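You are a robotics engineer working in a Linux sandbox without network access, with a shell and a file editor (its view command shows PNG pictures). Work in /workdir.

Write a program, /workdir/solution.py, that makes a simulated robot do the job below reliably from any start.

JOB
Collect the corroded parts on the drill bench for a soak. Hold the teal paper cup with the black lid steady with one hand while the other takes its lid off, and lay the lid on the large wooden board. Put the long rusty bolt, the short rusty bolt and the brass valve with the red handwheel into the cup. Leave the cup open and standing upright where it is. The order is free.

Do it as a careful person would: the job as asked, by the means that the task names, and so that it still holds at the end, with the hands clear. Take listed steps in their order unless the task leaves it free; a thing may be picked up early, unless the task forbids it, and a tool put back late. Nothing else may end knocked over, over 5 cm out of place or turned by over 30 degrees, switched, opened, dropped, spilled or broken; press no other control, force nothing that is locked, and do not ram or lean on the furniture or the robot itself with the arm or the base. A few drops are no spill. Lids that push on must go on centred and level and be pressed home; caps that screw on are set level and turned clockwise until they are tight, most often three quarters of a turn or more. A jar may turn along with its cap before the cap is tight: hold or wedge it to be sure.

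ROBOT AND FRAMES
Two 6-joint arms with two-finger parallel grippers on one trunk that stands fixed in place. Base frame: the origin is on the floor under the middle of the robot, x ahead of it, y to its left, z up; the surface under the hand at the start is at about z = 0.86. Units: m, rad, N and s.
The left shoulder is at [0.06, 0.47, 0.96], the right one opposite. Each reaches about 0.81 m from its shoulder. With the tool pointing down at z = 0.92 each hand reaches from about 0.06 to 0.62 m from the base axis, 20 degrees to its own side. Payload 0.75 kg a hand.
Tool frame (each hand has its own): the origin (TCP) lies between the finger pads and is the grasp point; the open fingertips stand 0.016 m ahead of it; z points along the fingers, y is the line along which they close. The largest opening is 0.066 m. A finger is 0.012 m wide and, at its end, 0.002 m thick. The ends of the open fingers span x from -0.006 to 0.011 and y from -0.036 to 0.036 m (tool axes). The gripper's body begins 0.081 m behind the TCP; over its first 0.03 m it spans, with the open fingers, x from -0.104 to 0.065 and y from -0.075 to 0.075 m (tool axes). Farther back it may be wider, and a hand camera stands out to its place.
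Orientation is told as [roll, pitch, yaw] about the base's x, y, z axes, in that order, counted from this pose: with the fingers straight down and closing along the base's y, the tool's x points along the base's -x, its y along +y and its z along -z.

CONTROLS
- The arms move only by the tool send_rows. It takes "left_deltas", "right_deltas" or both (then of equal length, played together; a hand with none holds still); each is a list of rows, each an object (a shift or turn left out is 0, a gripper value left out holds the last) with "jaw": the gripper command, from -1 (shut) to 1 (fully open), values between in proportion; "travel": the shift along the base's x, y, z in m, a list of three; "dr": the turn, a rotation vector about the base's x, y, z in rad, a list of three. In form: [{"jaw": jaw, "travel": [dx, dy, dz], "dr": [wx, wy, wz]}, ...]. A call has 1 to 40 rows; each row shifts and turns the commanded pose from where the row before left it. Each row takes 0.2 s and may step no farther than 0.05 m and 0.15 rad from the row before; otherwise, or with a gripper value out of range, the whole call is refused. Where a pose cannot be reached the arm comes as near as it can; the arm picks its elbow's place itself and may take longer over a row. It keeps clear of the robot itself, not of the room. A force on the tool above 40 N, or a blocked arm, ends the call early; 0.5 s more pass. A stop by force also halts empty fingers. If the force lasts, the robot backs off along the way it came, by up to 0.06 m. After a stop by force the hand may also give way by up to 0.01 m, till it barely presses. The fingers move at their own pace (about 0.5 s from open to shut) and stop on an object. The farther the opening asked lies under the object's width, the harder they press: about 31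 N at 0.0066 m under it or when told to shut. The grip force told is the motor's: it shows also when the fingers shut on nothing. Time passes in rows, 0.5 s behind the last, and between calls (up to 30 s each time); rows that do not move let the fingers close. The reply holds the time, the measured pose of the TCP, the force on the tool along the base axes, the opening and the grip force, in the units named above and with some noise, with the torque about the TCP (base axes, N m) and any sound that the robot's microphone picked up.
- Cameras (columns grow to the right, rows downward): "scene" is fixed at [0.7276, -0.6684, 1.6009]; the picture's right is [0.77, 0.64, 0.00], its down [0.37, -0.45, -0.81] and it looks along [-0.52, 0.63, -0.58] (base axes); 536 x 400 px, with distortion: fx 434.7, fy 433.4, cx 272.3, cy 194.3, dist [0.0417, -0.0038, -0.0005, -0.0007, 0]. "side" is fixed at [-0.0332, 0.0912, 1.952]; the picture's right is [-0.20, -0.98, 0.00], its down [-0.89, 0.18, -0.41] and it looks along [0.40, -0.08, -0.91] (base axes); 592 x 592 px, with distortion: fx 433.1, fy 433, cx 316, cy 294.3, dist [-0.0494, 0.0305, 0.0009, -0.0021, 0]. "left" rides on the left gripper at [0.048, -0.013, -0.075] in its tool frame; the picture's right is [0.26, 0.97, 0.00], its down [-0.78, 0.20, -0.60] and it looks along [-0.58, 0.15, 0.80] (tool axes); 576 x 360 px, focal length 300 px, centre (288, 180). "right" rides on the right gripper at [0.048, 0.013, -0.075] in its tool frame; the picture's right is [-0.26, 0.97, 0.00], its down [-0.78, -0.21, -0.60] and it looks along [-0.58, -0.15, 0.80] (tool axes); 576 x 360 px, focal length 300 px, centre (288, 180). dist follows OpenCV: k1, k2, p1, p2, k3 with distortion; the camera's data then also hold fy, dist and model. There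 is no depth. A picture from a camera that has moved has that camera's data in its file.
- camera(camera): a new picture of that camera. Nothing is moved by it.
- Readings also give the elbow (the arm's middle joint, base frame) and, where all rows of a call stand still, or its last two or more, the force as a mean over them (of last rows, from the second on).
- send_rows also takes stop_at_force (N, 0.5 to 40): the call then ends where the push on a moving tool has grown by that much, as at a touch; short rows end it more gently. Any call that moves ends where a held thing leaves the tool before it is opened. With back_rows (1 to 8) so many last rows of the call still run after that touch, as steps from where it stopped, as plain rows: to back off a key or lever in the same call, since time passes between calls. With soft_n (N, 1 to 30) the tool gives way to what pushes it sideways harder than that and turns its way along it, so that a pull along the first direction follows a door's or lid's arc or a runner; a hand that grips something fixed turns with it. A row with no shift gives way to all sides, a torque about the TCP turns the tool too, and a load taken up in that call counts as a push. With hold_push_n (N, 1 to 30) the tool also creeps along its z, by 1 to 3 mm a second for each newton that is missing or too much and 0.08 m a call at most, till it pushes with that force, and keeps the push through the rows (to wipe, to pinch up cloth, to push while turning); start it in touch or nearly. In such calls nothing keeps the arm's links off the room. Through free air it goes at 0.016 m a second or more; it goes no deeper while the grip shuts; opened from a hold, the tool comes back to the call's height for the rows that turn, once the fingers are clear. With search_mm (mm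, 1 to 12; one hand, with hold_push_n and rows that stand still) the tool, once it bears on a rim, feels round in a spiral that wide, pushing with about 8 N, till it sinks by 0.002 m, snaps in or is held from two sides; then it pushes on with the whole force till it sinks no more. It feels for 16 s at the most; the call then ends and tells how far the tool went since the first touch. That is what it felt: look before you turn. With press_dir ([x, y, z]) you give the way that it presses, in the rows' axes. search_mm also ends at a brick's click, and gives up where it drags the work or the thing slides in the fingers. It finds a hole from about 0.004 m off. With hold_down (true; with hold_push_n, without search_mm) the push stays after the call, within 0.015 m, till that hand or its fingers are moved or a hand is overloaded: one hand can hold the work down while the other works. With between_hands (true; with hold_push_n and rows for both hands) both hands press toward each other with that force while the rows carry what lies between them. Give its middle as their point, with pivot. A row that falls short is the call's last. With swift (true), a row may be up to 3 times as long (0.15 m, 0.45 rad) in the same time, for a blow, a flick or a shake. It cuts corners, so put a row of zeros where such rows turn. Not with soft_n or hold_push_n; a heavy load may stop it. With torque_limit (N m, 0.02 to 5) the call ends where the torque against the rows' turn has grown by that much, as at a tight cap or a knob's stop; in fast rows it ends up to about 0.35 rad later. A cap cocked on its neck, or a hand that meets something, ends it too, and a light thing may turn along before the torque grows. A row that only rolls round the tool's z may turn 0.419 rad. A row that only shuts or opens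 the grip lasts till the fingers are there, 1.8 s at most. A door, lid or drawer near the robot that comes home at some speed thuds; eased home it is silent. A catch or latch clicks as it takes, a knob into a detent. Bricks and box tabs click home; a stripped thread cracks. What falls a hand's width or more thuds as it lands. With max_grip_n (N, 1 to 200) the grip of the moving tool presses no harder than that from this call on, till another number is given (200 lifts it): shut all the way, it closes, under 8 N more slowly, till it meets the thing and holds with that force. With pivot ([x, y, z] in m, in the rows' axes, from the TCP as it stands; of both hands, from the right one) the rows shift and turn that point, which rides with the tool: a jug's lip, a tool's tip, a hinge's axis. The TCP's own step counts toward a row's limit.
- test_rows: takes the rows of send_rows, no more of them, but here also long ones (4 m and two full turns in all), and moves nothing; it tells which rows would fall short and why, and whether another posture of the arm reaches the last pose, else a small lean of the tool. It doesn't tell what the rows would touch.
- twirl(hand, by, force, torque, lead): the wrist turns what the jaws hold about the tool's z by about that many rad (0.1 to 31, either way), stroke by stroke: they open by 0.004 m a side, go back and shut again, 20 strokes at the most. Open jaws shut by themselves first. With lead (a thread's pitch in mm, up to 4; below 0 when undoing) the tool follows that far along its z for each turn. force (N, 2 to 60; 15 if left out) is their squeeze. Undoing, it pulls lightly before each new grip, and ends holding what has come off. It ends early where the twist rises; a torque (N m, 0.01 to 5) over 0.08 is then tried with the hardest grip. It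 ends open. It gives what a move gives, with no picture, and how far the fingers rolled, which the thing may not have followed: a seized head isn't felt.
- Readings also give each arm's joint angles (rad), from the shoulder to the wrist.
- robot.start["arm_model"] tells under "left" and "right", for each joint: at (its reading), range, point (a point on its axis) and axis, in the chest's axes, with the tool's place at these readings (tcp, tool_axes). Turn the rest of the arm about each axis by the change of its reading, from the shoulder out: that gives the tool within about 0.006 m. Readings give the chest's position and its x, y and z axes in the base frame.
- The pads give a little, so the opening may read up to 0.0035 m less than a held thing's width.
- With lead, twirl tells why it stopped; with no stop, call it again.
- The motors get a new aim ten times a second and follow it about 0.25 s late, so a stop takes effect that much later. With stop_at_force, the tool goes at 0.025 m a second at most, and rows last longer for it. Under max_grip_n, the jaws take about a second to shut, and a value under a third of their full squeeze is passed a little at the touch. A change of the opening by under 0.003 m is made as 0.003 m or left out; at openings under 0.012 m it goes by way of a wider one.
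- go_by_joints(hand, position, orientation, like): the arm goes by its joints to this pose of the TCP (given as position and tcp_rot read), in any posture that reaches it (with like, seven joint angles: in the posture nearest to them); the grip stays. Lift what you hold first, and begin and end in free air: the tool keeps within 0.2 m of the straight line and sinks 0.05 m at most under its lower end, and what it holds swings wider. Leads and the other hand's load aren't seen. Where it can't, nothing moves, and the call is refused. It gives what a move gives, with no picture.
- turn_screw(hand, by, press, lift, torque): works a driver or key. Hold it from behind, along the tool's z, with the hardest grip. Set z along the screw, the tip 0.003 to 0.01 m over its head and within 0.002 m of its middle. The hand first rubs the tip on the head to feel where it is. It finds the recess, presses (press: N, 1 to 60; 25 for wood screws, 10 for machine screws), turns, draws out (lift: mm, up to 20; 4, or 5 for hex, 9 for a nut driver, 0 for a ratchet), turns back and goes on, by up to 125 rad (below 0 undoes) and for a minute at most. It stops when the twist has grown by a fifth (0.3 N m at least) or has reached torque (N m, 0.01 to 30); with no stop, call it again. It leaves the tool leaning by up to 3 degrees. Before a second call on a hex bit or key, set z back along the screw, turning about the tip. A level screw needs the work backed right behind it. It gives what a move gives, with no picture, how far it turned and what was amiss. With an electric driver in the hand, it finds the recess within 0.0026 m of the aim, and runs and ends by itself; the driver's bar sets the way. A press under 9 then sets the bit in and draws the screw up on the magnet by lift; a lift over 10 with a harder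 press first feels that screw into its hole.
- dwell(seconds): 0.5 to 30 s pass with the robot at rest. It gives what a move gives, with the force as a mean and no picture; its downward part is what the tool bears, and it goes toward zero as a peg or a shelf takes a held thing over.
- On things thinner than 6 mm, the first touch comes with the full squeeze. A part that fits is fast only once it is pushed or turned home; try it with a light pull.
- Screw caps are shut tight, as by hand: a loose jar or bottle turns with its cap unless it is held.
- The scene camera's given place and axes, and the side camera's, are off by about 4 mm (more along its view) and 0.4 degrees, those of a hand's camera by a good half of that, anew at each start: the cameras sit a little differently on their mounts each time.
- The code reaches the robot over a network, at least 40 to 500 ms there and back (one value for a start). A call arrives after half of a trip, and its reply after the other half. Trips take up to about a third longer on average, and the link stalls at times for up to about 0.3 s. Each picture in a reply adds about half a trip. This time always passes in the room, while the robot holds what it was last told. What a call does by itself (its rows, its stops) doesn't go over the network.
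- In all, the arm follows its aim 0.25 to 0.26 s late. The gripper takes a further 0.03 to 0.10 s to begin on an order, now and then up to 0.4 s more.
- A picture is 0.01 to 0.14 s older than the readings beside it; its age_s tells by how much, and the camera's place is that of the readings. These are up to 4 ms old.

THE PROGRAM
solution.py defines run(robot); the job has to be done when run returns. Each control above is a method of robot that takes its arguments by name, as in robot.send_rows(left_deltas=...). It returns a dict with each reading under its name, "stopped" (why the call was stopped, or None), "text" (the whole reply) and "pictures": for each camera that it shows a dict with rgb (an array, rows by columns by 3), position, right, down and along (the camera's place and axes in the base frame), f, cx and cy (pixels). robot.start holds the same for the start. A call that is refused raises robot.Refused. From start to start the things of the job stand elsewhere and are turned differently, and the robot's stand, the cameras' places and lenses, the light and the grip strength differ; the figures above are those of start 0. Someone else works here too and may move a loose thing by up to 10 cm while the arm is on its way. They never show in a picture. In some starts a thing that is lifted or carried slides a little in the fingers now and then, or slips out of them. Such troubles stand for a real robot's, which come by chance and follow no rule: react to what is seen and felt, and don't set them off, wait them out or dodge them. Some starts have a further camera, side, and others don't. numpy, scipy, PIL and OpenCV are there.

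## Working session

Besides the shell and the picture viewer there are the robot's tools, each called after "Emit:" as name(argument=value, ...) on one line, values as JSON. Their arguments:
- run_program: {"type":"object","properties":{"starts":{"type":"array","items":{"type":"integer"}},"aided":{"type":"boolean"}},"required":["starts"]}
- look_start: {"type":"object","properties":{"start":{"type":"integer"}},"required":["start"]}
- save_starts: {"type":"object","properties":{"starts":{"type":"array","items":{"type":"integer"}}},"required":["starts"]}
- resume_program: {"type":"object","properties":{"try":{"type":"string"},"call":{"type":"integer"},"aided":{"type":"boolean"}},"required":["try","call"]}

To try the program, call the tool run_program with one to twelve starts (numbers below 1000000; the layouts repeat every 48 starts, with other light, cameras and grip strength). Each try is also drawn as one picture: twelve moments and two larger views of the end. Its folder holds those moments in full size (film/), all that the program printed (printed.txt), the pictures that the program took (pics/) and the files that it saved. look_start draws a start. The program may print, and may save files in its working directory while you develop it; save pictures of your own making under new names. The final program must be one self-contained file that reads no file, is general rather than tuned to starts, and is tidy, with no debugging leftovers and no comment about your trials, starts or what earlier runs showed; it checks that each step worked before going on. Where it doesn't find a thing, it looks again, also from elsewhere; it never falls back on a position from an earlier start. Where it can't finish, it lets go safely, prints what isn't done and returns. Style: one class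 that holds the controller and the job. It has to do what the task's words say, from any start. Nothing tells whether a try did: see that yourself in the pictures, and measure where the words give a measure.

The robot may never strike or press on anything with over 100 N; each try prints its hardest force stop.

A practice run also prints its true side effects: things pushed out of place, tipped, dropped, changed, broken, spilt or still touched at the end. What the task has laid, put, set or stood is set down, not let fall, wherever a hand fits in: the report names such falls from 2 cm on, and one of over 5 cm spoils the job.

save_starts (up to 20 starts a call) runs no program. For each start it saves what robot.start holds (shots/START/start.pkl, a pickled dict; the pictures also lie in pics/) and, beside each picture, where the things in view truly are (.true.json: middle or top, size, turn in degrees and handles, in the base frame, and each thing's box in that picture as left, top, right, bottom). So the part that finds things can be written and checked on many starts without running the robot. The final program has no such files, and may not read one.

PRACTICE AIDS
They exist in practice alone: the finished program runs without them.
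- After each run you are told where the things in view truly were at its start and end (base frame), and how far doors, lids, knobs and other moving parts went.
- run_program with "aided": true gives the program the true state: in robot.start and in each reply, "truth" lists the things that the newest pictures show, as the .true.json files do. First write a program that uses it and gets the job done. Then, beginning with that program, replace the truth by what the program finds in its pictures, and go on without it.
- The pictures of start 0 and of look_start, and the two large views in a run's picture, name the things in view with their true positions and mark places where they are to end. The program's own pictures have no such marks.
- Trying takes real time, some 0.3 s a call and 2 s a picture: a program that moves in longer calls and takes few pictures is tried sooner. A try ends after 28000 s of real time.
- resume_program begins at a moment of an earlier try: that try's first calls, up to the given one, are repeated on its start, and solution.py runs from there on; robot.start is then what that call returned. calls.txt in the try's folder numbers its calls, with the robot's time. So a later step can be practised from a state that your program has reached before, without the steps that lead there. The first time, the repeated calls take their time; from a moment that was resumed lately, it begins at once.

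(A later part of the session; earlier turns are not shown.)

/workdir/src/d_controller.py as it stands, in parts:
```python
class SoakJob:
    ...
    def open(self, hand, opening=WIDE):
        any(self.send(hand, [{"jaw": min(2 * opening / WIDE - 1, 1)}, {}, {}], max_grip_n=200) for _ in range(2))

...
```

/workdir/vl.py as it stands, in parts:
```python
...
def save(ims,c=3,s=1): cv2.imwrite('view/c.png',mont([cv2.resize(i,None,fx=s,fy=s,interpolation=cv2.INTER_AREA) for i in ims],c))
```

Emit:
run_program(starts=[1032,1033,1034,1035,1036,1037,1038,1039,1040,1041])

```text
start 1032: the program ran to its end; ended at 532 s after 354 calls; force stops 0; side effects: none; picture: runs/073_start1032/film.png
truly, at the start (base frame, m): paper coffee cup middle [0.449, 0.188, 0.941], turned -171.0 degrees; long rusty bolt middle [0.29, 0.007, 0.868], turned -113.0 degrees; short rusty bolt middle [0.409, -0.054, 0.868], turned -6.0 degrees; tarnished brass valve middle [0.393, -0.189, 0.888], turned 134.0 degrees; cup lid middle [0.449, 0.188, 1.032], turned -171.0 degrees; drill vise screw middle [0.403, 0.405, 1.07], turned to -0.0 degrees (shut 0.0, open 2520.0); drill press switch middle [0.47, 0.405, 1.331], turned to -0.0 degrees (shut 0.0, open 50.0); drill vise jaw middle [0.48, 0.405, 1.069], slid to -0.0 (shut 0.0, open 0.028); drill press chuck middle [0.535, 0.405, 1.212], turned to 0.0 degrees (shut 0.0, open 360.0); drill press feed lever middle [0.57, 0.319, 1.33], turned to -0.0 degrees (shut 0.0, open 160.0); drill press quill middle [0.535, 0.405, 1.303], slid to -0.0 (shut 0.0, open 0.07); drill press table middle [0.54, 0.405, 1.041], slid to 0.06 (shut 0.0, open 0.08); pine block middle [0.5, -0.271, 0.875], turned 0.0 degrees; table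 crank middle [0.67, 0.333, 1.068], turned to -0.0 degrees (shut -2160.0, open 720.0)
truly, at the end (base frame, m): paper coffee cup middle [0.452, 0.184, 0.941], turned -174.0 degrees; long rusty bolt middle [0.466, 0.173, 0.92], turned 74.0 degrees; short rusty bolt middle [0.437, 0.178, 0.905], turned 83.0 degrees; tarnished brass valve middle [0.453, 0.187, 0.91], turned 71.0 degrees; drill vise screw middle [0.403, 0.405, 1.07], turned to -0.0 degrees (shut 0.0, open 2520.0); drill press switch middle [0.47, 0.405, 1.331], turned to -0.0 degrees (shut 0.0, open 50.0); drill vise jaw middle [0.48, 0.405, 1.069], slid to -0.0 (shut 0.0, open 0.028); drill press chuck middle [0.535, 0.405, 1.212], turned to 0.0 degrees (shut 0.0, open 360.0); drill press quill middle [0.535, 0.405, 1.303], slid to -0.0 (shut 0.0, open 0.07); drill press table middle [0.54, 0.405, 1.041], slid to 0.06 (shut 0.0, open 0.08); drill press feed lever middle [0.57, 0.319, 1.33], turned to -0.0 degrees (shut 0.0, open 160.0)
truly, parts that move: drill vise screw turns from 0 (shut) to 2520 (open) degrees: -0 at the start, -0 to -0 on the way, -0 at the end; drill press switch turns from 0 (shut) to 50 (open) degrees: -0 at the start, -0 to -0 on the way, -0 at the end; drill vise jaw slides from 0 (shut) to 28 (open) mm: -0 at the start, -0 to -0 on the way, -0 at the end; drill press chuck turns from 0 (shut) to 360 (open) degrees: 0 at the start, 0 to 0 on the way, 0 at the end; drill press feed lever turns from 0 (shut) to 160 (open) degrees: -0 at the start, -0 to -0 on the way, -0 at the end; drill press quill slides from 0 (shut) to 70 (open) mm: -0 at the start, -0 to -0 on the way, -0 at the end; drill press table slides from 0 (shut) to 80 (open) mm: 60 at the start, 60 to 60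 on the way, 60 at the end; table crank turns from -2160 (shut) to 720 (open) degrees: -0 at the start, -0 to -0 on the way, -0 at the end
The job is done.

start 1033: the program ran to its end; ended at 419 s after 254 calls; force stops 0; side effects: none; picture: runs/073_start1033/film.png
truly, at the start (base frame, m): paper coffee cup middle [0.43, 0.092, 0.941], turned 125.0 degrees; long rusty bolt middle [0.38, -0.058, 0.868], turned -28.0 degrees; short rusty bolt middle [0.33, -0.171, 0.868], turned 1.0 degrees; tarnished brass valve middle [0.287, -0.363, 0.888], turned -70.0 degrees; drill vise screw middle [0.403, 0.305, 1.07], turned to -0.0 degrees (shut 0.0, open 2520.0); drill vise jaw middle [0.48, 0.305, 1.069], slid to -0.0 (shut 0.0, open 0.028); drill press chuck middle [0.535, 0.305, 1.212], turned to 0.0 degrees (shut 0.0, open 360.0); drill press switch middle [0.47, 0.305, 1.331], turned to -0.0 degrees (shut 0.0, open 50.0); drill press table middle [0.54, 0.305, 1.041], slid to 0.06 (shut 0.0, open 0.08); drill press quill middle [0.535, 0.305, 1.303], slid to -0.0 (shut 0.0, open 0.07); pine block middle [0.5, -0.412, 0.875], turned 0.0 degrees; drill press feed lever middle [0.57, 0.219, 1.33], turned to -0.0 degrees (shut 0.0, open 160.0); cup lid middle [0.43, 0.092, 1.032], turned 125.0 degrees; table crank middle [0.67, 0.233, 1.068], turned to -0.0 degrees (shut -2160.0, open 720.0)
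truly, at the end (base frame, m): paper coffee cup middle [0.433, 0.091, 0.941], turned 122.0 degrees; long rusty bolt middle [0.447, 0.083, 0.92], turned 98.0 degrees; short rusty bolt middle [0.417, 0.085, 0.905], turned 91.0 degrees; tarnished brass valve middle [0.434, 0.095, 0.91], turned 84.0 degrees; drill vise screw middle [0.403, 0.305, 1.07], turned to -0.0 degrees (shut 0.0, open 2520.0); drill press switch middle [0.47, 0.305, 1.331], turned to -0.0 degrees (shut 0.0, open 50.0); drill vise jaw middle [0.48, 0.305, 1.069], slid to -0.0 (shut 0.0, open 0.028); drill press chuck middle [0.535, 0.305, 1.212], turned to 0.0 degrees (shut 0.0, open 360.0); drill press quill middle [0.535, 0.305, 1.303], slid to -0.0 (shut 0.0, open 0.07); drill press table middle [0.54, 0.305, 1.041], slid to 0.06 (shut 0.0, open 0.08); pine block middle [0.5, -0.412, 0.875], turned 0.0 degrees
truly, parts that move: drill vise screw turns from 0 (shut) to 2520 (open) degrees: -0 at the start, -0 to -0 on the way, -0 at the end; drill vise jaw slides from 0 (shut) to 28 (open) mm: -0 at the start, -0 to -0 on the way, -0 at the end; drill press chuck turns from 0 (shut) to 360 (open) degrees: 0 at the start, 0 to 0 on the way, 0 at the end; drill press switch turns from 0 (shut) to 50 (open) degrees: -0 at the start, -0 to -0 on the way, -0 at the end; drill press table slides from 0 (shut) to 80 (open) mm: 60 at the start, 60 to 60 on the way, 60 at the end; drill press quill slides from 0 (shut) to 70 (open) mm: -0 at the start, -0 to -0 on the way, -0 at the end; drill press feed lever turns from 0 (shut) to 160 (open) degrees: -0 at the start, -0 to -0 on the way, -0 at the end; table crank turns from -2160 (shut) to 720 (open) degrees: -0 at the start, -0 to -0 on the way,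 -0 at the end
The job is done.

start 1034: the program ran to its end; ended at 566 s after 364 calls; force stops 0; side effects: none; picture: runs/073_start1034/film.png
truly, at the start (base frame, m): paper coffee cup middle [0.406, 0.306, 0.941], turned 52.0 degrees; long rusty bolt middle [0.395, 0.018, 0.868], turned -110.0 degrees; short rusty bolt middle [0.306, -0.031, 0.868], turned -55.0 degrees; tarnished brass valve middle [0.475, -0.231, 0.888], turned -175.0 degrees; cup lid middle [0.406, 0.306, 1.032], turned 52.0 degrees; drill vise screw middle [0.403, 0.455, 1.07], turned to -0.0 degrees (shut 0.0, open 2520.0); drill press switch middle [0.47, 0.455, 1.331], turned to -0.0 degrees (shut 0.0, open 50.0); drill vise jaw middle [0.48, 0.455, 1.069], slid to -0.0 (shut 0.0, open 0.028); drill press feed lever middle [0.57, 0.369, 1.33], turned to -0.0 degrees (shut 0.0, open 160.0); drill press chuck middle [0.535, 0.455, 1.212], turned to 0.0 degrees (shut 0.0, open 360.0); drill press quill middle [0.535, 0.455, 1.303], slid to -0.0 (shut 0.0, open 0.07); pine block middle [0.5, -0.308, 0.875], turned 0.0 degrees; drill press table middle [0.54, 0.455, 1.041], slid to 0.06 (shut 0.0, open 0.08); table crank middle [0.67, 0.383, 1.068], turned to -0.0 degrees (shut -2160.0, open 720.0)
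truly, at the end (base frame, m): paper coffee cup middle [0.411, 0.304, 0.941], turned 50.0 degrees; long rusty bolt middle [0.42, 0.289, 0.92], turned 37.0 degrees; short rusty bolt middle [0.395, 0.302, 0.905], turned 37.0 degrees; tarnished brass valve middle [0.412, 0.306, 0.91], turned 62.0 degrees; drill vise screw middle [0.403, 0.455, 1.07], turned to -0.0 degrees (shut 0.0, open 2520.0); drill press switch middle [0.47, 0.455, 1.331], turned to -0.0 degrees (shut 0.0, open 50.0); drill vise jaw middle [0.48, 0.455, 1.069], slid to -0.0 (shut 0.0, open 0.028); drill press chuck middle [0.535, 0.455, 1.212], turned to 0.0 degrees (shut 0.0, open 360.0); drill press quill middle [0.535, 0.455, 1.303], slid to -0.0 (shut 0.0, open 0.07); drill press table middle [0.54, 0.455, 1.041], slid to 0.06 (shut 0.0, open 0.08); drill press feed lever middle [0.57, 0.369, 1.33], turned to -0.0 degrees (shut 0.0, open 160.0)
truly, parts that move: drill vise screw turns from 0 (shut) to 2520 (open) degrees: -0 at the start, -0 to -0 on the way, -0 at the end; drill press switch turns from 0 (shut) to 50 (open) degrees: -0 at the start, -0 to -0 on the way, -0 at the end; drill vise jaw slides from 0 (shut) to 28 (open) mm: -0 at the start, -0 to -0 on the way, -0 at the end; drill press feed lever turns from 0 (shut) to 160 (open) degrees: -0 at the start, -0 to -0 on the way, -0 at the end; drill press chuck turns from 0 (shut) to 360 (open) degrees: 0 at the start, 0 to 0 on the way, 0 at the end; drill press quill slides from 0 (shut) to 70 (open) mm: -0 at the start, -0 to -0 on the way, -0 at the end; drill press table slides from 0 (shut) to 80 (open) mm: 60 at the start, 60 to 60 on the way, 60 at the end; table crank turns from -2160 (shut) to 720 (open) degrees: -0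 at the start, -0 to -0 on the way, -0 at the end
The job is done.

start 1035: the program ran to its end; ended at 391 s after 248 calls; force stops 0; side effects: none; picture: runs/073_start1035/film.png
truly, at the start (base frame, m): paper coffee cup middle [0.447, 0.093, 0.941], turned 80.0 degrees; long rusty bolt middle [0.332, -0.041, 0.868], turned 123.0 degrees; short rusty bolt middle [0.375, -0.167, 0.868], turned 52.0 degrees; tarnished brass valve middle [0.403, -0.247, 0.888], turned -9.0 degrees; drill vise screw middle [0.403, 0.505, 1.07], turned to -0.0 degrees (shut 0.0, open 2520.0); drill vise jaw middle [0.48, 0.505, 1.069], slid to -0.0 (shut 0.0, open 0.028); drill press chuck middle [0.535, 0.505, 1.212], turned to 0.0 degrees (shut 0.0, open 360.0); drill press table middle [0.54, 0.505, 1.041], slid to 0.06 (shut 0.0, open 0.08); drill press feed lever middle [0.57, 0.419, 1.33], turned to -0.0 degrees (shut 0.0, open 160.0); pine block middle [0.5, -0.381, 0.875], turned 0.0 degrees; table crank middle [0.67, 0.433, 1.068], turned to -0.0 degrees (shut -2160.0, open 720.0); cup lid middle [0.447, 0.093, 1.032], turned 80.0 degrees
truly, at the end (base frame, m): paper coffee cup middle [0.453, 0.09, 0.941], turned 78.0 degrees; long rusty bolt middle [0.467, 0.082, 0.92], turned 75.0 degrees; tarnished brass valve middle [0.453, 0.093, 0.91], turned 91.0 degrees; drill vise screw middle [0.403, 0.505, 1.07], turned to -0.0 degrees (shut 0.0, open 2520.0); drill vise jaw middle [0.48, 0.505, 1.069], slid to -0.0 (shut 0.0, open 0.028); drill press table middle [0.54, 0.505, 1.041], slid to 0.06 (shut 0.0, open 0.08); drill press feed lever middle [0.57, 0.419, 1.33], turned to -0.0 degrees (shut 0.0, open 160.0); pine block middle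 [0.5, -0.381, 0.875], turned 0.0 degrees
truly, parts that move: drill vise screw turns from 0 (shut) to 2520 (open) degrees: -0 at the start, -0 to -0 on the way, -0 at the end; drill vise jaw slides from 0 (shut) to 28 (open) mm: -0 at the start, -0 to -0 on the way, -0 at the end; drill press chuck turns from 0 (shut) to 360 (open) degrees: 0 at the start, 0 to 0 on the way, 0 at the end; drill press table slides from 0 (shut) to 80 (open) mm: 60 at the start, 60 to 60 on the way, 60 at the end; drill press feed lever turns from 0 (shut) to 160 (open) degrees: -0 at the start, -0 to -0 on the way, -0 at the end; table crank turns from -2160 (shut) to 720 (open) degrees: -0 at the start, -0 to -0 on the way, -0 at the end; drill press quill slides from 0 (shut) to 70 (open) mm: -0 at the start, -0 to -0 on the way, -0 at the end
The job is done.

start 1036: the program ran to its end; ended at 523 s after 312 calls; force stops 0; side effects: none; picture: runs/073_start1036/film.png
truly, at the start (base frame, m): paper coffee cup middle [0.479, 0.121, 0.941], turned -74.0 degrees; long rusty bolt middle [0.541, -0.217, 0.868], turned 127.0 degrees; short rusty bolt middle [0.35, -0.354, 0.868], turned -74.0 degrees; tarnished brass valve middle [0.416, -0.43, 0.888], turned -71.0 degrees; drill vise screw middle [0.453, 0.505, 1.07], turned to -0.0 degrees (shut 0.0, open 2520.0); drill vise jaw middle [0.53, 0.505, 1.069], slid to -0.0 (shut 0.0, open 0.028); drill press switch middle [0.52, 0.505, 1.331], turned to -0.0 degrees (shut 0.0, open 50.0); drill press chuck middle [0.585, 0.505, 1.212], turned to 0.0 degrees (shut 0.0, open 360.0); drill press table middle [0.59, 0.505, 1.041], slid to 0.06 (shut 0.0, open 0.08); drill press quill middle [0.585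, 0.505, 1.303], slid to -0.0 (shut 0.0, open 0.07); drill press feed lever middle [0.62, 0.419, 1.33], turned to -0.0 degrees (shut 0.0, open 160.0); cup lid middle [0.479, 0.121, 1.032], turned -74.0 degrees; table crank middle [0.72, 0.433, 1.068], turned to -0.0 degrees (shut -2160.0, open 720.0)
truly, at the end (base frame, m): paper coffee cup middle [0.483, 0.119, 0.941], turned -72.0 degrees; long rusty bolt middle [0.495, 0.107, 0.92], turned 63.0 degrees; short rusty bolt middle [0.466, 0.12, 0.905], turned 18.0 degrees; tarnished brass valve middle [0.484, 0.122, 0.91], turned -111.0 degrees; drill vise screw middle [0.453, 0.505, 1.07], turned to -0.0 degrees (shut 0.0, open 2520.0); drill press switch middle [0.52, 0.505, 1.331], turned to -0.0 degrees (shut 0.0, open 50.0); drill vise jaw middle [0.53, 0.505, 1.069], slid to -0.0 (shut 0.0, open 0.028); drill press chuck middle [0.585, 0.505, 1.212], turned to 0.0 degrees (shut 0.0, open 360.0); drill press quill middle [0.585, 0.505, 1.303], slid to -0.0 (shut 0.0, open 0.07); drill press table middle [0.59, 0.505, 1.041], slid to 0.06 (shut 0.0, open 0.08); drill press feed lever middle [0.62, 0.419, 1.33], turned to -0.0 degrees (shut 0.0, open 160.0)
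truly, parts that move: drill vise screw turns from 0 (shut) to 2520 (open) degrees: -0 at the start, -0 to -0 on the way, -0 at the end; drill vise jaw slides from 0 (shut) to 28 (open) mm: -0 at the start, -0 to -0 on the way, -0 at the end; drill press switch turns from 0 (shut) to 50 (open) degrees: -0 at the start, -0 to -0 on the way, -0 at the end; drill press chuck turns from 0 (shut) to 360 (open) degrees: 0 at the start, 0 to 0 on the way, 0 at the end; drill press table slides from 0 (shut) to 80 (open) mm: 60 at the start, 60 to 60 on the way, 60 at the end; drill press quill slides from 0 (shut) to 70 (open) mm: -0 at the start, -0 to -0 on the way, -0 at the end; drill press feed lever turns from 0 (shut) to 160 (open) degrees: -0 at the start, -0 to -0 on the way, -0 at the end; table crank turns from -2160 (shut) to 720 (open) degrees: -0 at the start, -0 to -0 on the way, -0 at the end
The job is done.

start 1037: the program ran to its end; ended at 393 s after 283 calls; force stops 0; side effects: none; picture: runs/073_start1037/film.png
truly, at the start (base frame, m): paper coffee cup middle [0.498, 0.135, 0.941], turned 93.0 degrees; long rusty bolt middle [0.3, 0.006, 0.868], turned 19.0 degrees; short rusty bolt middle [0.411, -0.095, 0.868], turned 167.0 degrees; tarnished brass valve middle [0.393, -0.197, 0.888], turned 6.0 degrees; drill vise screw middle [0.403, 0.505, 1.07], turned to -0.0 degrees (shut 0.0, open 2520.0); drill vise jaw middle [0.48, 0.505, 1.069], slid to -0.0 (shut 0.0, open 0.028); drill press chuck middle [0.535, 0.505, 1.212], turned to 0.0 degrees (shut 0.0, open 360.0); drill press switch middle [0.47, 0.505, 1.331], turned to -0.0 degrees (shut 0.0, open 50.0); drill press table middle [0.54, 0.505, 1.041],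 slid to 0.06 (shut 0.0, open 0.08); drill press quill middle [0.535, 0.505, 1.303], slid to -0.0 (shut 0.0, open 0.07); drill press feed lever middle [0.57, 0.419, 1.33], turned to -0.0 degrees (shut 0.0, open 160.0); table crank middle [0.67, 0.433, 1.068], turned to -0.0 degrees (shut -2160.0, open 720.0); pine block middle [0.5, -0.311, 0.875], turned 0.0 degrees; cup lid middle [0.498, 0.135, 1.032], turned 93.0 degrees
truly, at the end (base frame, m): paper coffee cup middle [0.503, 0.131, 0.941], turned 94.0 degrees; long rusty bolt middle [0.513, 0.116, 0.92], turned 59.0 degrees; short rusty bolt middle [0.487, 0.133, 0.905], turned 57.0 degrees; tarnished brass valve middle [0.505, 0.133, 0.91], turned -124.0 degrees; drill vise screw middle [0.403, 0.505, 1.07], turned to -0.0 degrees (shut 0.0, open 2520.0); drill press switch middle [0.47, 0.505, 1.331], turned to -0.0 degrees (shut 0.0, open 50.0); drill vise jaw middle [0.48, 0.505, 1.069], slid to -0.0 (shut 0.0, open 0.028); drill press chuck middle [0.535, 0.505, 1.212], turned to 0.0 degrees (shut 0.0, open 360.0); drill press quill middle [0.535, 0.505, 1.303], slid to -0.0 (shut 0.0, open 0.07); drill press table middle [0.54, 0.505, 1.041], slid to 0.06 (shut 0.0, open 0.08); drill press feed lever middle [0.57, 0.419, 1.33], turned to -0.0 degrees (shut 0.0, open 160.0)
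truly, parts that move: drill vise screw turns from 0 (shut) to 2520 (open) degrees: -0 at the start, -0 to -0 on the way, -0 at the end; drill vise jaw slides from 0 (shut) to 28 (open) mm: -0 at the start, -0 to -0 on the way, -0 at the end; drill press chuck turns from 0 (shut) to 360 (open) degrees: 0 at the start, 0 to 0 on the way, 0 at the end; drill press switch turns from 0 (shut) to 50 (open) degrees: -0 at the start, -0 to -0 on the way, -0 at the end; drill press table slides from 0 (shut) to 80 (open) mm: 60 at the start, 60 to 60 on the way, 60 at the end; drill press quill slides from 0 (shut) to 70 (open) mm: -0 at the start, -0 to -0 on the way, -0 at the end; drill press feed lever turns from 0 (shut) to 160 (open) degrees: -0 at the start, -0 to -0 on the way, -0 at the end; table crank turns from -2160 (shut) to 720 (open) degrees: -0 at the start, -0 to -0 on the way, -0 at the end
The job is done.

start 1038: the program ran to its end; ended at 346 s after 247 calls; force stops 0; side effects: none; picture: runs/073_start1038/film.png
truly, at the start (base frame, m): paper coffee cup middle [0.386, 0.049, 0.941], turned -86.0 degrees; long rusty bolt middle [0.346, -0.126, 0.868], turned -134.0 degrees; short rusty bolt middle [0.272, -0.249, 0.868], turned -122.0 degrees; tarnished brass valve middle [0.283, -0.367, 0.888], turned -75.0 degrees; drill vise screw middle [0.403, 0.455, 1.07], turned to -0.0 degrees (shut 0.0, open 2520.0); drill vise jaw middle [0.48, 0.455, 1.069], slid to -0.0 (shut 0.0, open 0.028); drill press chuck middle [0.535, 0.455, 1.212], turned to 0.0 degrees (shut 0.0, open 360.0); drill press switch middle [0.47, 0.455, 1.331], turned to -0.0 degrees (shut 0.0, open 50.0); drill press table middle [0.54, 0.455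, 1.041], slid to 0.06 (shut 0.0, open 0.08); drill press quill middle [0.535, 0.455, 1.303], slid to -0.0 (shut 0.0, open 0.07); cup lid middle [0.386, 0.049, 1.032], turned -86.0 degrees; drill press feed lever middle [0.57, 0.369, 1.33], turned to -0.0 degrees (shut 0.0, open 160.0); table crank middle [0.67, 0.383, 1.068], turned to -0.0 degrees (shut -2160.0, open 720.0)
truly, at the end (base frame, m): paper coffee cup middle [0.39, 0.047, 0.941], turned -84.0 degrees; long rusty bolt middle [0.405, 0.039, 0.92], turned 85.0 degrees; short rusty bolt middle [0.374, 0.041, 0.905], turned 127.0 degrees; tarnished brass valve middle [0.391, 0.05, 0.91], turned -96.0 degrees; drill vise screw middle [0.403, 0.455, 1.07], turned to -0.0 degrees (shut 0.0, open 2520.0); drill press switch middle [0.47, 0.455, 1.331], turned to -0.0 degrees (shut 0.0, open 50.0); drill vise jaw middle [0.48, 0.455, 1.069], slid to -0.0 (shut 0.0, open 0.028); drill press chuck middle [0.535, 0.455, 1.212], turned to 0.0 degrees (shut 0.0, open 360.0); drill press quill middle [0.535, 0.455, 1.303], slid to -0.0 (shut 0.0, open 0.07); drill press table middle [0.54, 0.455, 1.041], slid to 0.06 (shut 0.0, open 0.08); drill press feed lever middle [0.57, 0.369, 1.33], turned to -0.0 degrees (shut 0.0, open 160.0); pine block middle [0.5, -0.459, 0.875], turned 0.0 degrees
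truly, parts that move: drill vise screw turns from 0 (shut) to 2520 (open) degrees: -0 at the start, -0 to -0 on the way, -0 at the end; drill vise jaw slides from 0 (shut) to 28 (open) mm: -0 at the start, -0 to -0 on the way, -0 at the end; drill press chuck turns from 0 (shut) to 360 (open) degrees: 0 at the start, 0 to 0 on the way, 0 at the end; drill press switch turns from 0 (shut) to 50 (open) degrees: -0 at the start, -0 to -0 on the way, -0 at the end; drill press table slides from 0 (shut) to 80 (open) mm: 60 at the start, 60 to 60 on the way, 60 at the end; drill press quill slides from 0 (shut) to 70 (open) mm: -0 at the start, -0 to -0 on the way, -0 at the end; drill press feed lever turns from 0 (shut) to 160 (open) degrees: -0 at the start, -0 to -0 on the way, -0 at the end; table crank turns from -2160 (shut) to 720 (open) degrees: -0 at the start, -0 to -0 on the way, -0 at the end
The job is done.

start 1039: the program ran to its end; ended at 401 s after 289 calls; force stops 0; side effects: none; picture: runs/073_start1039/film.png
truly, at the start (base frame, m): paper coffee cup middle [0.364, 0.167, 0.941], turned -67.0 degrees; long rusty bolt middle [0.493, 0.007, 0.868], turned 176.0 degrees; short rusty bolt middle [0.324, -0.185, 0.868], turned -81.0 degrees; tarnished brass valve middle [0.522, -0.229, 0.888], turned 70.0 degrees; drill vise screw middle [0.453, 0.455, 1.07], turned to -0.0 degrees (shut 0.0, open 2520.0); drill vise jaw middle [0.53, 0.455, 1.069], slid to -0.0 (shut 0.0, open 0.028); drill press switch middle [0.52, 0.455, 1.331], turned to -0.0 degrees (shut 0.0, open 50.0); drill press chuck middle [0.585, 0.455, 1.212], turned to 0.0 degrees (shut 0.0, open 360.0); drill press table middle [0.59, 0.455, 1.041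], slid to 0.06 (shut 0.0, open 0.08); drill press quill middle [0.585, 0.455, 1.303], slid to -0.0 (shut 0.0, open 0.07); cup lid middle [0.364, 0.167, 1.032], turned -67.0 degrees; drill press feed lever middle [0.62, 0.369, 1.33], turned to -0.0 degrees (shut 0.0, open 160.0); pine block middle [0.55, -0.332, 0.875], turned 0.0 degrees; table crank middle [0.72, 0.383, 1.068], turned to -0.0 degrees (shut -2160.0, open 720.0)
truly, at the end (base frame, m): paper coffee cup middle [0.371, 0.162, 0.941], turned -71.0 degrees; long rusty bolt middle [0.384, 0.151, 0.92], turned -5.0 degrees; short rusty bolt middle [0.354, 0.16, 0.905], turned -18.0 degrees; tarnished brass valve middle [0.372, 0.165, 0.91], turned -109.0 degrees; drill vise screw middle [0.453, 0.455, 1.07], turned to -0.0 degrees (shut 0.0, open 2520.0); drill press switch middle [0.52, 0.455, 1.331], turned to -0.0 degrees (shut 0.0, open 50.0); drill vise jaw middle [0.53, 0.455, 1.069], slid to -0.0 (shut 0.0, open 0.028); drill press chuck middle [0.585, 0.455, 1.212], turned to 0.0 degrees (shut 0.0, open 360.0); drill press quill middle [0.585, 0.455, 1.303], slid to -0.0 (shut 0.0, open 0.07); drill press table middle [0.59, 0.455, 1.041], slid to 0.06 (shut 0.0, open 0.08); drill press feed lever middle [0.62, 0.369, 1.33], turned to -0.0 degrees (shut 0.0, open 160.0)
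truly, parts that move: drill vise screw turns from 0 (shut) to 2520 (open) degrees: -0 at the start, -0 to -0 on the way, -0 at the end; drill vise jaw slides from 0 (shut) to 28 (open) mm: -0 at the start, -0 to -0 on the way, -0 at the end; drill press switch turns from 0 (shut) to 50 (open) degrees: -0 at the start, -0 to -0 on the way, -0 at the end; drill press chuck turns from 0 (shut) to 360 (open) degrees: 0 at the start, 0 to 0 on the way, 0 at the end; drill press table slides from 0 (shut) to 80 (open) mm: 60 at the start, 60 to 60 on the way, 60 at the end; drill press quill slides from 0 (shut) to 70 (open) mm: -0 at the start, -0 to -0 on the way, -0 at the end; drill press feed lever turns from 0 (shut) to 160 (open) degrees: -0 at the start, -0 to -0 on the way, -0 at the end; table crank turns from -2160 (shut) to 720 (open) degrees: -0 at the start, -0 to -0 on the way, -0 at the end
The job is done.

start 1040: the program ran to its end; ended at 578 s after 339 calls; force stops 3, the hardest at 40 N; side effects: none; picture: runs/073_start1040/film.png
truly, at the start (base frame, m): paper coffee cup middle [0.431, 0.272, 0.941], turned -120.0 degrees; long rusty bolt middle [0.302, 0.163, 0.868], turned -167.0 degrees; short rusty bolt middle [0.3, 0.075, 0.868], turned -175.0 degrees; tarnished brass valve middle [0.35, -0.172, 0.888], turned 68.0 degrees; cup lid middle [0.431, 0.272, 1.032], turned -120.0 degrees; drill vise screw middle [0.403, 0.505, 1.07], turned to -0.0 degrees (shut 0.0, open 2520.0); drill press switch middle [0.47, 0.505, 1.331], turned to -0.0 degrees (shut 0.0, open 50.0); drill vise jaw middle [0.48, 0.505, 1.069], slid to -0.0 (shut 0.0, open 0.028); drill press chuck middle [0.535, 0.505, 1.212], turned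 to 0.0 degrees (shut 0.0, open 360.0); drill press quill middle [0.535, 0.505, 1.303], slid to -0.0 (shut 0.0, open 0.07); drill press feed lever middle [0.57, 0.419, 1.33], turned to -0.0 degrees (shut 0.0, open 160.0); drill press table middle [0.54, 0.505, 1.041], slid to 0.06 (shut 0.0, open 0.08); table crank middle [0.67, 0.433, 1.068], turned to -0.0 degrees (shut -2160.0, open 720.0); pine block middle [0.5, -0.185, 0.875], turned 0.0 degrees
truly, at the end (base frame, m): paper coffee cup middle [0.436, 0.27, 0.941], turned -123.0 degrees; long rusty bolt middle [0.431, 0.248, 1.007], turned -153.0 degrees; short rusty bolt middle [0.41, 0.262, 0.975], turned -107.0 degrees; tarnished brass valve middle [0.438, 0.275, 0.966], turned 70.0 degrees; drill vise screw middle [0.403, 0.505, 1.07], turned to -0.0 degrees (shut 0.0, open 2520.0); drill press switch middle [0.47, 0.505, 1.331], turned to -0.0 degrees (shut 0.0, open 50.0); drill vise jaw middle [0.48, 0.505, 1.069], slid to -0.0 (shut 0.0, open 0.028); drill press chuck middle [0.535, 0.505, 1.212], turned to 0.0 degrees (shut 0.0, open 360.0); drill press quill middle [0.535, 0.505, 1.303], slid to -0.0 (shut 0.0, open 0.07); drill press table middle [0.54, 0.505, 1.041], slid to 0.06 (shut 0.0, open 0.08); drill press feed lever middle [0.57, 0.419, 1.33], turned to -0.0 degrees (shut 0.0, open 160.0)
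truly, parts that move: drill vise screw turns from 0 (shut) to 2520 (open) degrees: -0 at the start, -0 to -0 on the way, -0 at the end; drill press switch turns from 0 (shut) to 50 (open) degrees: -0 at the start, -0 to -0 on the way, -0 at the end; drill vise jaw slides from 0 (shut) to 28 (open) mm: -0 at the start, -0 to -0 on the way, -0 at the end; drill press chuck turns from 0 (shut) to 360 (open) degrees: 0 at the start, 0 to 0 on the way, 0 at the end; drill press quill slides from 0 (shut) to 70 (open) mm: -0 at the start, -0 to -0 on the way, -0 at the end; drill press feed lever turns from 0 (shut) to 160 (open) degrees: -0 at the start, -0 to -0 on the way, -0 at the end; drill press table slides from 0 (shut) to 80 (open) mm: 60 at the start, 60 to 60 on the way, 60 at the end; table crank turns from -2160 (shut) to 720 (open) degrees: -0 at the start, -0 to -0 on the way, -0 at the end
The job is done.

start 1041: the program ran to its end; ended at 454 s after 257 calls; force stops 0; side effects: none; picture: runs/073_start1041/film.png
truly, at the start (base frame, m): paper coffee cup middle [0.466, 0.124, 0.941], turned 17.0 degrees; long rusty bolt middle [0.401, 0.016, 0.868], turned 10.0 degrees; short rusty bolt middle [0.317, -0.207, 0.868], turned -106.0 degrees; tarnished brass valve middle [0.407, -0.168, 0.888], turned 141.0 degrees; drill vise screw middle [0.453, 0.355, 1.07], turned to -0.0 degrees (shut 0.0, open 2520.0); drill vise jaw middle [0.53, 0.355, 1.069], slid to -0.0 (shut 0.0, open 0.028); drill press switch middle [0.52, 0.355, 1.331], turned to -0.0 degrees (shut 0.0, open 50.0); drill press chuck middle [0.585, 0.355, 1.212], turned to 0.0 degrees (shut 0.0, open 360.0); drill press table middle [0.59, 0.355, 1.041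], slid to 0.06 (shut 0.0, open 0.08); drill press quill middle [0.585, 0.355, 1.303], slid to -0.0 (shut 0.0, open 0.07); cup lid middle [0.466, 0.124, 1.032], turned 17.0 degrees; pine block middle [0.55, -0.326, 0.875], turned 0.0 degrees; drill press feed lever middle [0.62, 0.269, 1.33], turned to -0.0 degrees (shut 0.0, open 160.0)
truly, at the end (base frame, m): paper coffee cup middle [0.469, 0.122, 0.941], turned 16.0 degrees; long rusty bolt middle [0.488, 0.113, 0.92], turned -154.0 degrees; short rusty bolt middle [0.457, 0.132, 0.905], turned 76.0 degrees; tarnished brass valve middle [0.471, 0.125, 0.91], turned -125.0 degrees; drill vise screw middle [0.453, 0.355, 1.07], turned to -0.0 degrees (shut 0.0, open 2520.0); drill press switch middle [0.52, 0.355, 1.331], turned to -0.0 degrees (shut 0.0, open 50.0); drill vise jaw middle [0.53, 0.355, 1.069], slid to -0.0 (shut 0.0, open 0.028); drill press chuck middle [0.585, 0.355, 1.212], turned to 0.0 degrees (shut 0.0, open 360.0); drill press quill middle [0.585, 0.355, 1.303], slid to -0.0 (shut 0.0, open 0.07); drill press table middle [0.59, 0.355, 1.041], slid to 0.06 (shut 0.0, open 0.08)
truly, parts that move: drill vise screw turns from 0 (shut) to 2520 (open) degrees: -0 at the start, -0 to -0 on the way, -0 at the end; drill vise jaw slides from 0 (shut) to 28 (open) mm: -0 at the start, -0 to -0 on the way, -0 at the end; drill press switch turns from 0 (shut) to 50 (open) degrees: -0 at the start, -0 to -0 on the way, -0 at the end; drill press chuck turns from 0 (shut) to 360 (open) degrees: 0 at the start, 0 to 0 on the way, 0 at the end; drill press table slides from 0 (shut) to 80 (open) mm: 60 at the start, 60 to 60 on the way, 60 at the end; drill press quill slides from 0 (shut) to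 70 (open) mm: -0 at the start, -0 to -0 on the way, -0 at the end; drill press feed lever turns from 0 (shut) to 160 (open) degrees: -0 at the start, -0 to -0 on the way, -0 at the end; table crank turns from -2160 (shut) to 720 (open) degrees: -0 at the start, -0 to -0 on the way, -0 at the end
The job is done.
```

```bash
cd /workdir && ls runs/073_start1040 runs/073_start1040/film runs/073_start1040/pics | tr '\n' ' '; python -c "
from PIL import Image
print(Image.open('runs/073_start1040/film.png').size)
import glob
for f in sorted(glob.glob('runs/073_start1040/film/*')): print(f, Image.open(f).size if f.endswith(('png','jpg')) else '')"
```

```text
runs/073_start1040: calls.txt film film.png pics printed.txt solution.py  runs/073_start1040/film: 00_0s.png 01_25s.png 02_62s.png 03_87s.png 04_109s.png 05_144s.png 06_199s.png 07_240s.png 08_301s.png 09_374s.png 10_517s.png 11_578s.png  runs/073_start1040/pics: 000_left.json 000_left.png 000_right.json 000_right.png 000_scene.json 000_scene.png 000_side.json 000_side.png 005_left.json 005_left.png 013_left.json 013_left.png 021_left.json 021_left.png 025_left.json 025_left.png 039_right.json 039_right.png 046_right.json 046_right.png 052_right.json 052_right.png 058_right.json 058_right.png 059_scene.json 059_scene.png 060_side.json 060_side.png 066_right.json 066_right.png 071_right.json 071_right.png 076_right.json 076_right.png 083_left.json 083_left.png 086_left.json 086_left.png 090_left.json 090_left.png 119_right.json 119_right.png 125_right.json 125_right.png 132_right.json 132_right.png 154_scene.json 154_scene.png 155_side.json 155_side.png 156_right.json 156_right.png 170_right.json 170_right.png 182_right.json 182_right.png 187_right.json 187_right.png 189_right.json 189_right.png 207_right.json 207_right.png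 215_right.json 215_right.png 221_right.json 221_right.png 230_right.json 230_right.png 237_right.json 237_right.png 241_right.json 241_right.png 258_right.json 258_right.png 267_right.json 267_right.png 274_right.json 274_right.png 279_right.json 279_right.png 300_right.json 300_right.png 308_right.json 308_right.png 312_left.json 312_left.png 326_left.json 326_left.png 339_left.json 339_left.png 341_left.json 341_left.png 347_left.json 347_left.png 376_left.json 376_left.png 379_left.json 379_left.png (1280, 1000)
runs/073_start1040/film/00_0s.png (640, 400)
runs/073_start1040/film/01_25s.png (640, 400)
runs/073_start1040/film/02_62s.png (640, 400)
runs/073_start1040/film/03_87s.png (640, 400)
runs/073_start1040/film/04_109s.png (640, 400)
runs/073_start1040/film/05_144s.png (640, 400)
runs/073_start1040/film/06_199s.png (640, 400)
runs/073_start1040/film/07_240s.png (640, 400)
runs/073_start1040/film/08_301s.png (640, 400)
runs/073_start1040/film/09_374s.png (640, 400)
runs/073_start1040/film/10_517s.png (640, 400)
runs/073_start1040/film/11_578s.png (640, 400)
```

View /workdir/runs/073_start1040/film.png

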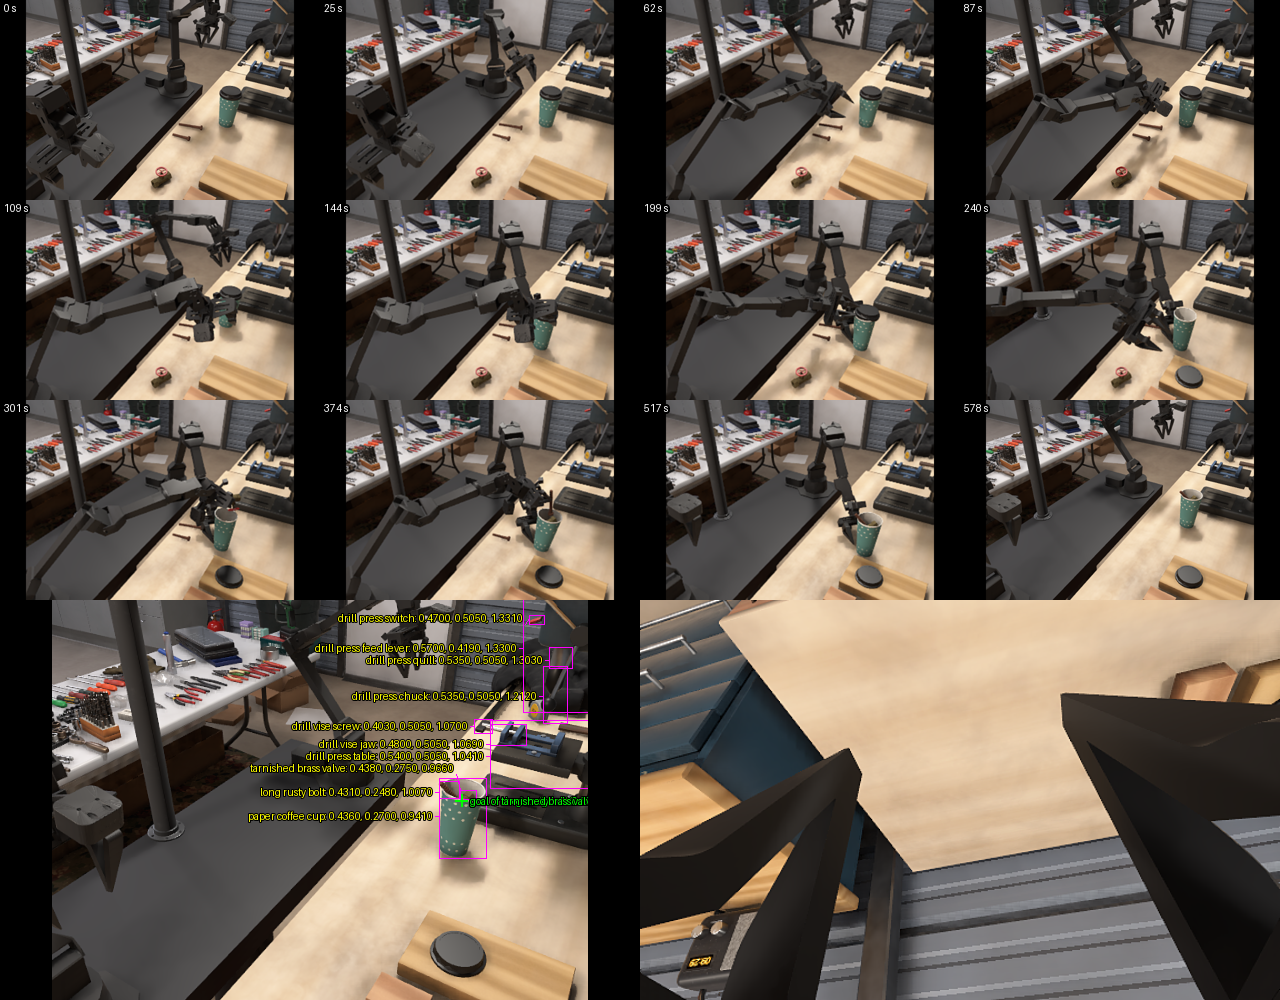

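```bash
cd /workdir && head -5 runs/073_start1040/calls.txt | cut -c1-200; grep -n -iE "stop|refus" runs/073_start1040/calls.txt | cut -c1-220; python - <<'E'
from PIL import Image, ImageDraw
d='runs/073_start1040/pics/'
ns=['187_right','189_right','207_right','215_right','221_right','230_right','258_right','267_right','300_right','308_right','312_left','326_left']
W,H=432,270
im=Image.new('RGB',(3*W,4*H))
for i,n in enumerate(ns):
    p=Image.open(d+n+'.png').convert('RGB').resize((W,H)); ImageDraw.Draw(p).text((3,3),n,fill=(255,255,0)); im.paste(p,(i%3*W,i//3*H))
im.save('view/m1040.png')
E
```

```text
1 3.4 s go_by_joints
2 4.8 s go_by_joints
3 6.1 s dwell
4 6.4 s camera
5 8.8 s go_by_joints
```

View /workdir/view/m1040.png

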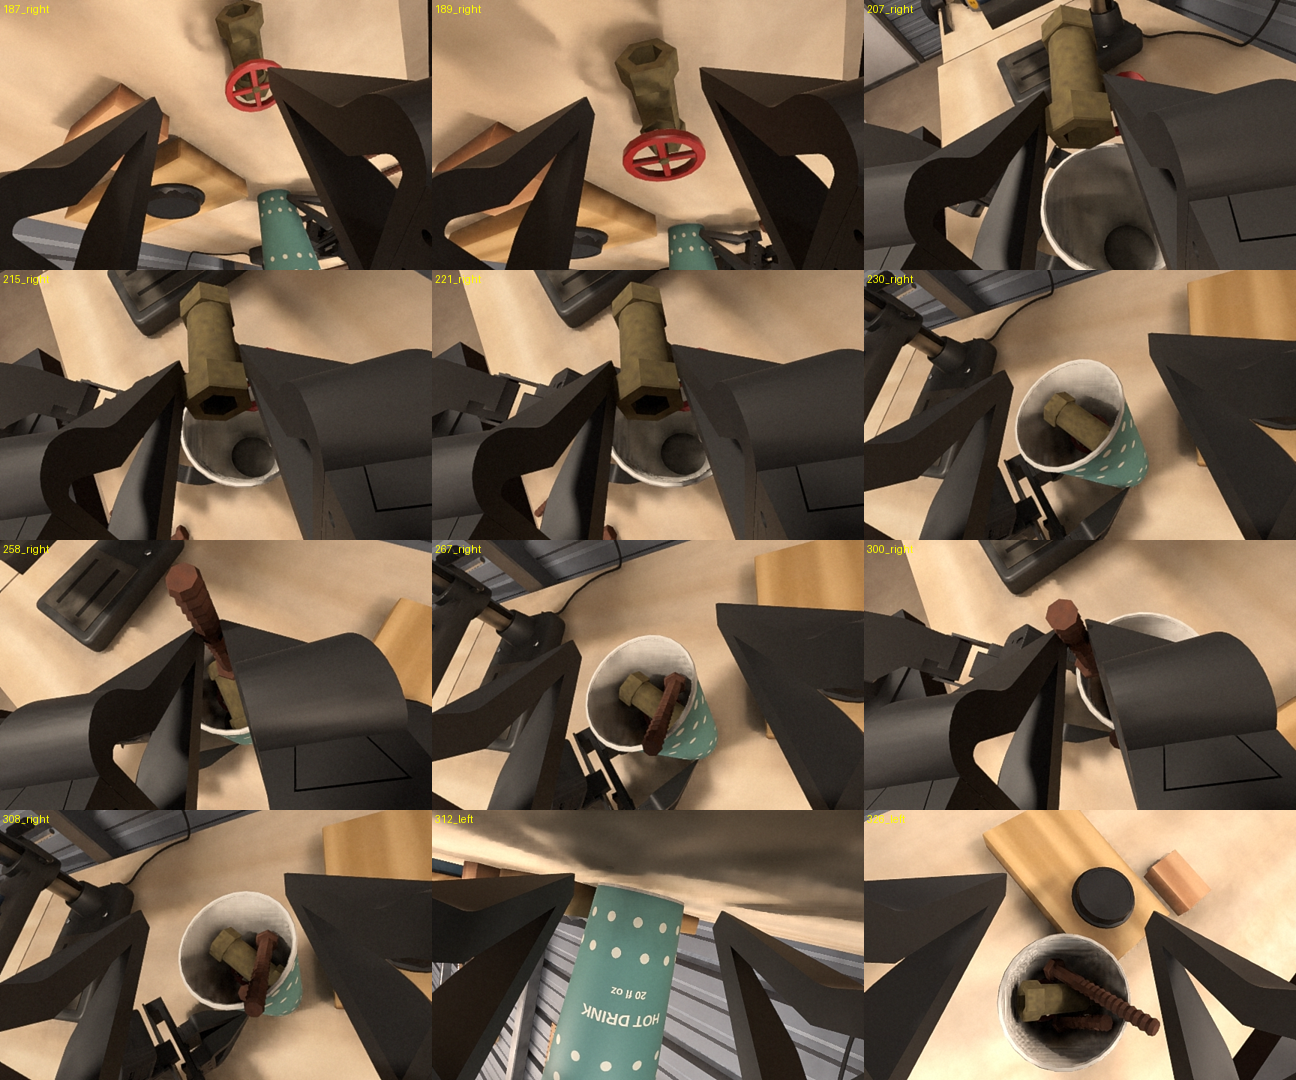

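```bash
cd /workdir && python - <<'E'
from PIL import Image, ImageDraw
import glob
ds=[d for d in sorted(glob.glob('runs/073_*')) if '1040' not in d]
W,H=430,380
im=Image.new('RGB',(3*W,3*H))
for i,d in enumerate(ds):
    p=Image.open(sorted(glob.glob(d+'/film/*'))[-1]).convert('RGB').crop((200,20,630,400)); ImageDraw.Draw(p).text((3,3),d[-4:],fill=(255,255,0)); im.paste(p,(i%3*W,i//3*H))
im.save('view/ends073.png')
E
cat runs/073_start1040/pics/207_right.json; sed -n '160,345p' runs/073_start1040/calls.txt | awk '{printf "%s:%s:%s ", $1,$2,substr($4,1,4)}'
```

```text
{"position": [0.4449, 0.0701, 1.1549], "right": [0.8686, -0.4425, -0.2228], "down": [-0.4808, -0.6448, -0.5941], "along": [0.1192, 0.6232, -0.7729], "f": 300.1, "cx": 288.0, "cy": 180.0, "age_s": 0.044}160:271.7:send 161:273.7:send 162:274.8:send 163:276.6:send 164:279.4:send 165:281.5:go_b 166:283.3:go_b 167:285.1:go_b 168:286.3:go_b 169:287.6:dwel 170:288.8:send 171:290.0:send 172:291.3:send 173:292.7:send 174:293.0:came 175:296.1:send 176:297.4:dwel 177:298.6:send 178:299.8:send 179:301.1:send 180:302.8:send 181:303.1:came 182:305.5:send 183:307.2:send 184:308.5:send 185:309.8:dwel 186:311.2:send 187:311.5:came 188:315.1:send 189:316.7:send 190:319.1:send 191:320.8:send 192:323.3:go_b 193:326.1:send 194:327.5:dwel 195:327.8:came 196:331.0:send 197:336.5:send 198:338.4:go_b 199:339.7:dwel 200:341.9:send 201:342.2:came 202:345.0:send 203:346.2:send 204:347.4:send 205:347.8:came 206:350.5:send 207:352.0:send 208:353.4:send 209:354.6:send 210:355.9:send 211:357.9:send 212:358.9:send 213:360.7:send 214:363.6:send 215:365.1:go_b 216:368.9:send 217:372.8:send 218:374.1:dwel 219:375.3:send 220:375.6:came 221:379.5:send 222:381.3:send 223:382.7:send 224:384.4:send 225:387.2:send 226:388.8:send 227:391.3:send 228:392.6:dwel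 229:393.1:came 230:396.5:send 231:400.3:send 232:402.4:go_b 233:403.7:dwel 234:405.3:send 235:405.6:came 236:408.2:send 237:409.4:send 238:410.7:send 239:411.9:send 240:412.2:came 241:415.1:send 242:416.6:send 243:418.0:send 244:419.6:send 245:420.8:send 246:422.9:send 247:423.9:send 248:425.7:send 249:428.3:send 250:429.8:go_b 251:431.9:go_b 252:435.7:send 253:439.5:send 254:440.9:dwel 255:442.1:send 256:443.3:send 257:444.5:send 258:444.9:came 259:448.5:send 260:450.1:send 261:452.6:send 262:454.2:send 263:456.2:go_b 264:459.1:send 265:460.4:dwel 266:460.7:came 267:462.8:send 268:464.8:send 269:465.1:came 270:468.3:send 271:469.9:send 272:472.8:send 273:474.4:go_b 274:476.1:go_b 275:477.7:go_b 276:479.4:go_b 277:480.7:dwel 278:482.2:go_b 279:483.9:go_b 280:485.6:go_b 281:487.2:go_b 282:488.5:dwel 283:488.8:came 284:490.6:go_b 285:492.4:go_b 286:494.1:go_b 287:495.8:go_b 288:497.1:dwel 289:498.5:send 290:500.4:go_b 291:502.3:go_b 292:504.2:go_b 293:506.1:go_b 294:507.4:dwel 295:507.8:came 296:511.4:send 297:511.7:came 298:514.5:send 299:515.7:send 300:516.9:send 301:518.1:send 302:518.5:came 303:521.3:send 304:523.1:send 305:524.1:send 306:525.4:send 307:526.6:send 308:527.8:send 309:529.0:send 310:530.4:send 311:531.7:send 312:532.9:send 313:534.1:send 314:542.8:send 315:544.0:send 316:545.3:send 317:546.5:send 318:548.3:send 319:549.7:send 320:551.1:send 321:552.6:send 322:554.6:send 323:555.6:send 324:556.9:send 325:558.2:send 326:559.5:send 327:560.7:send 328:562.1:send 329:564.1:send 330:564.5:came 331:567.7:send 332:569.3:send 333:569.6:came 334:572.0:go_b 335:573.8:go_b 336:575.7:go_b 337:577.0:go_b 338:578.3:dwel 
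```

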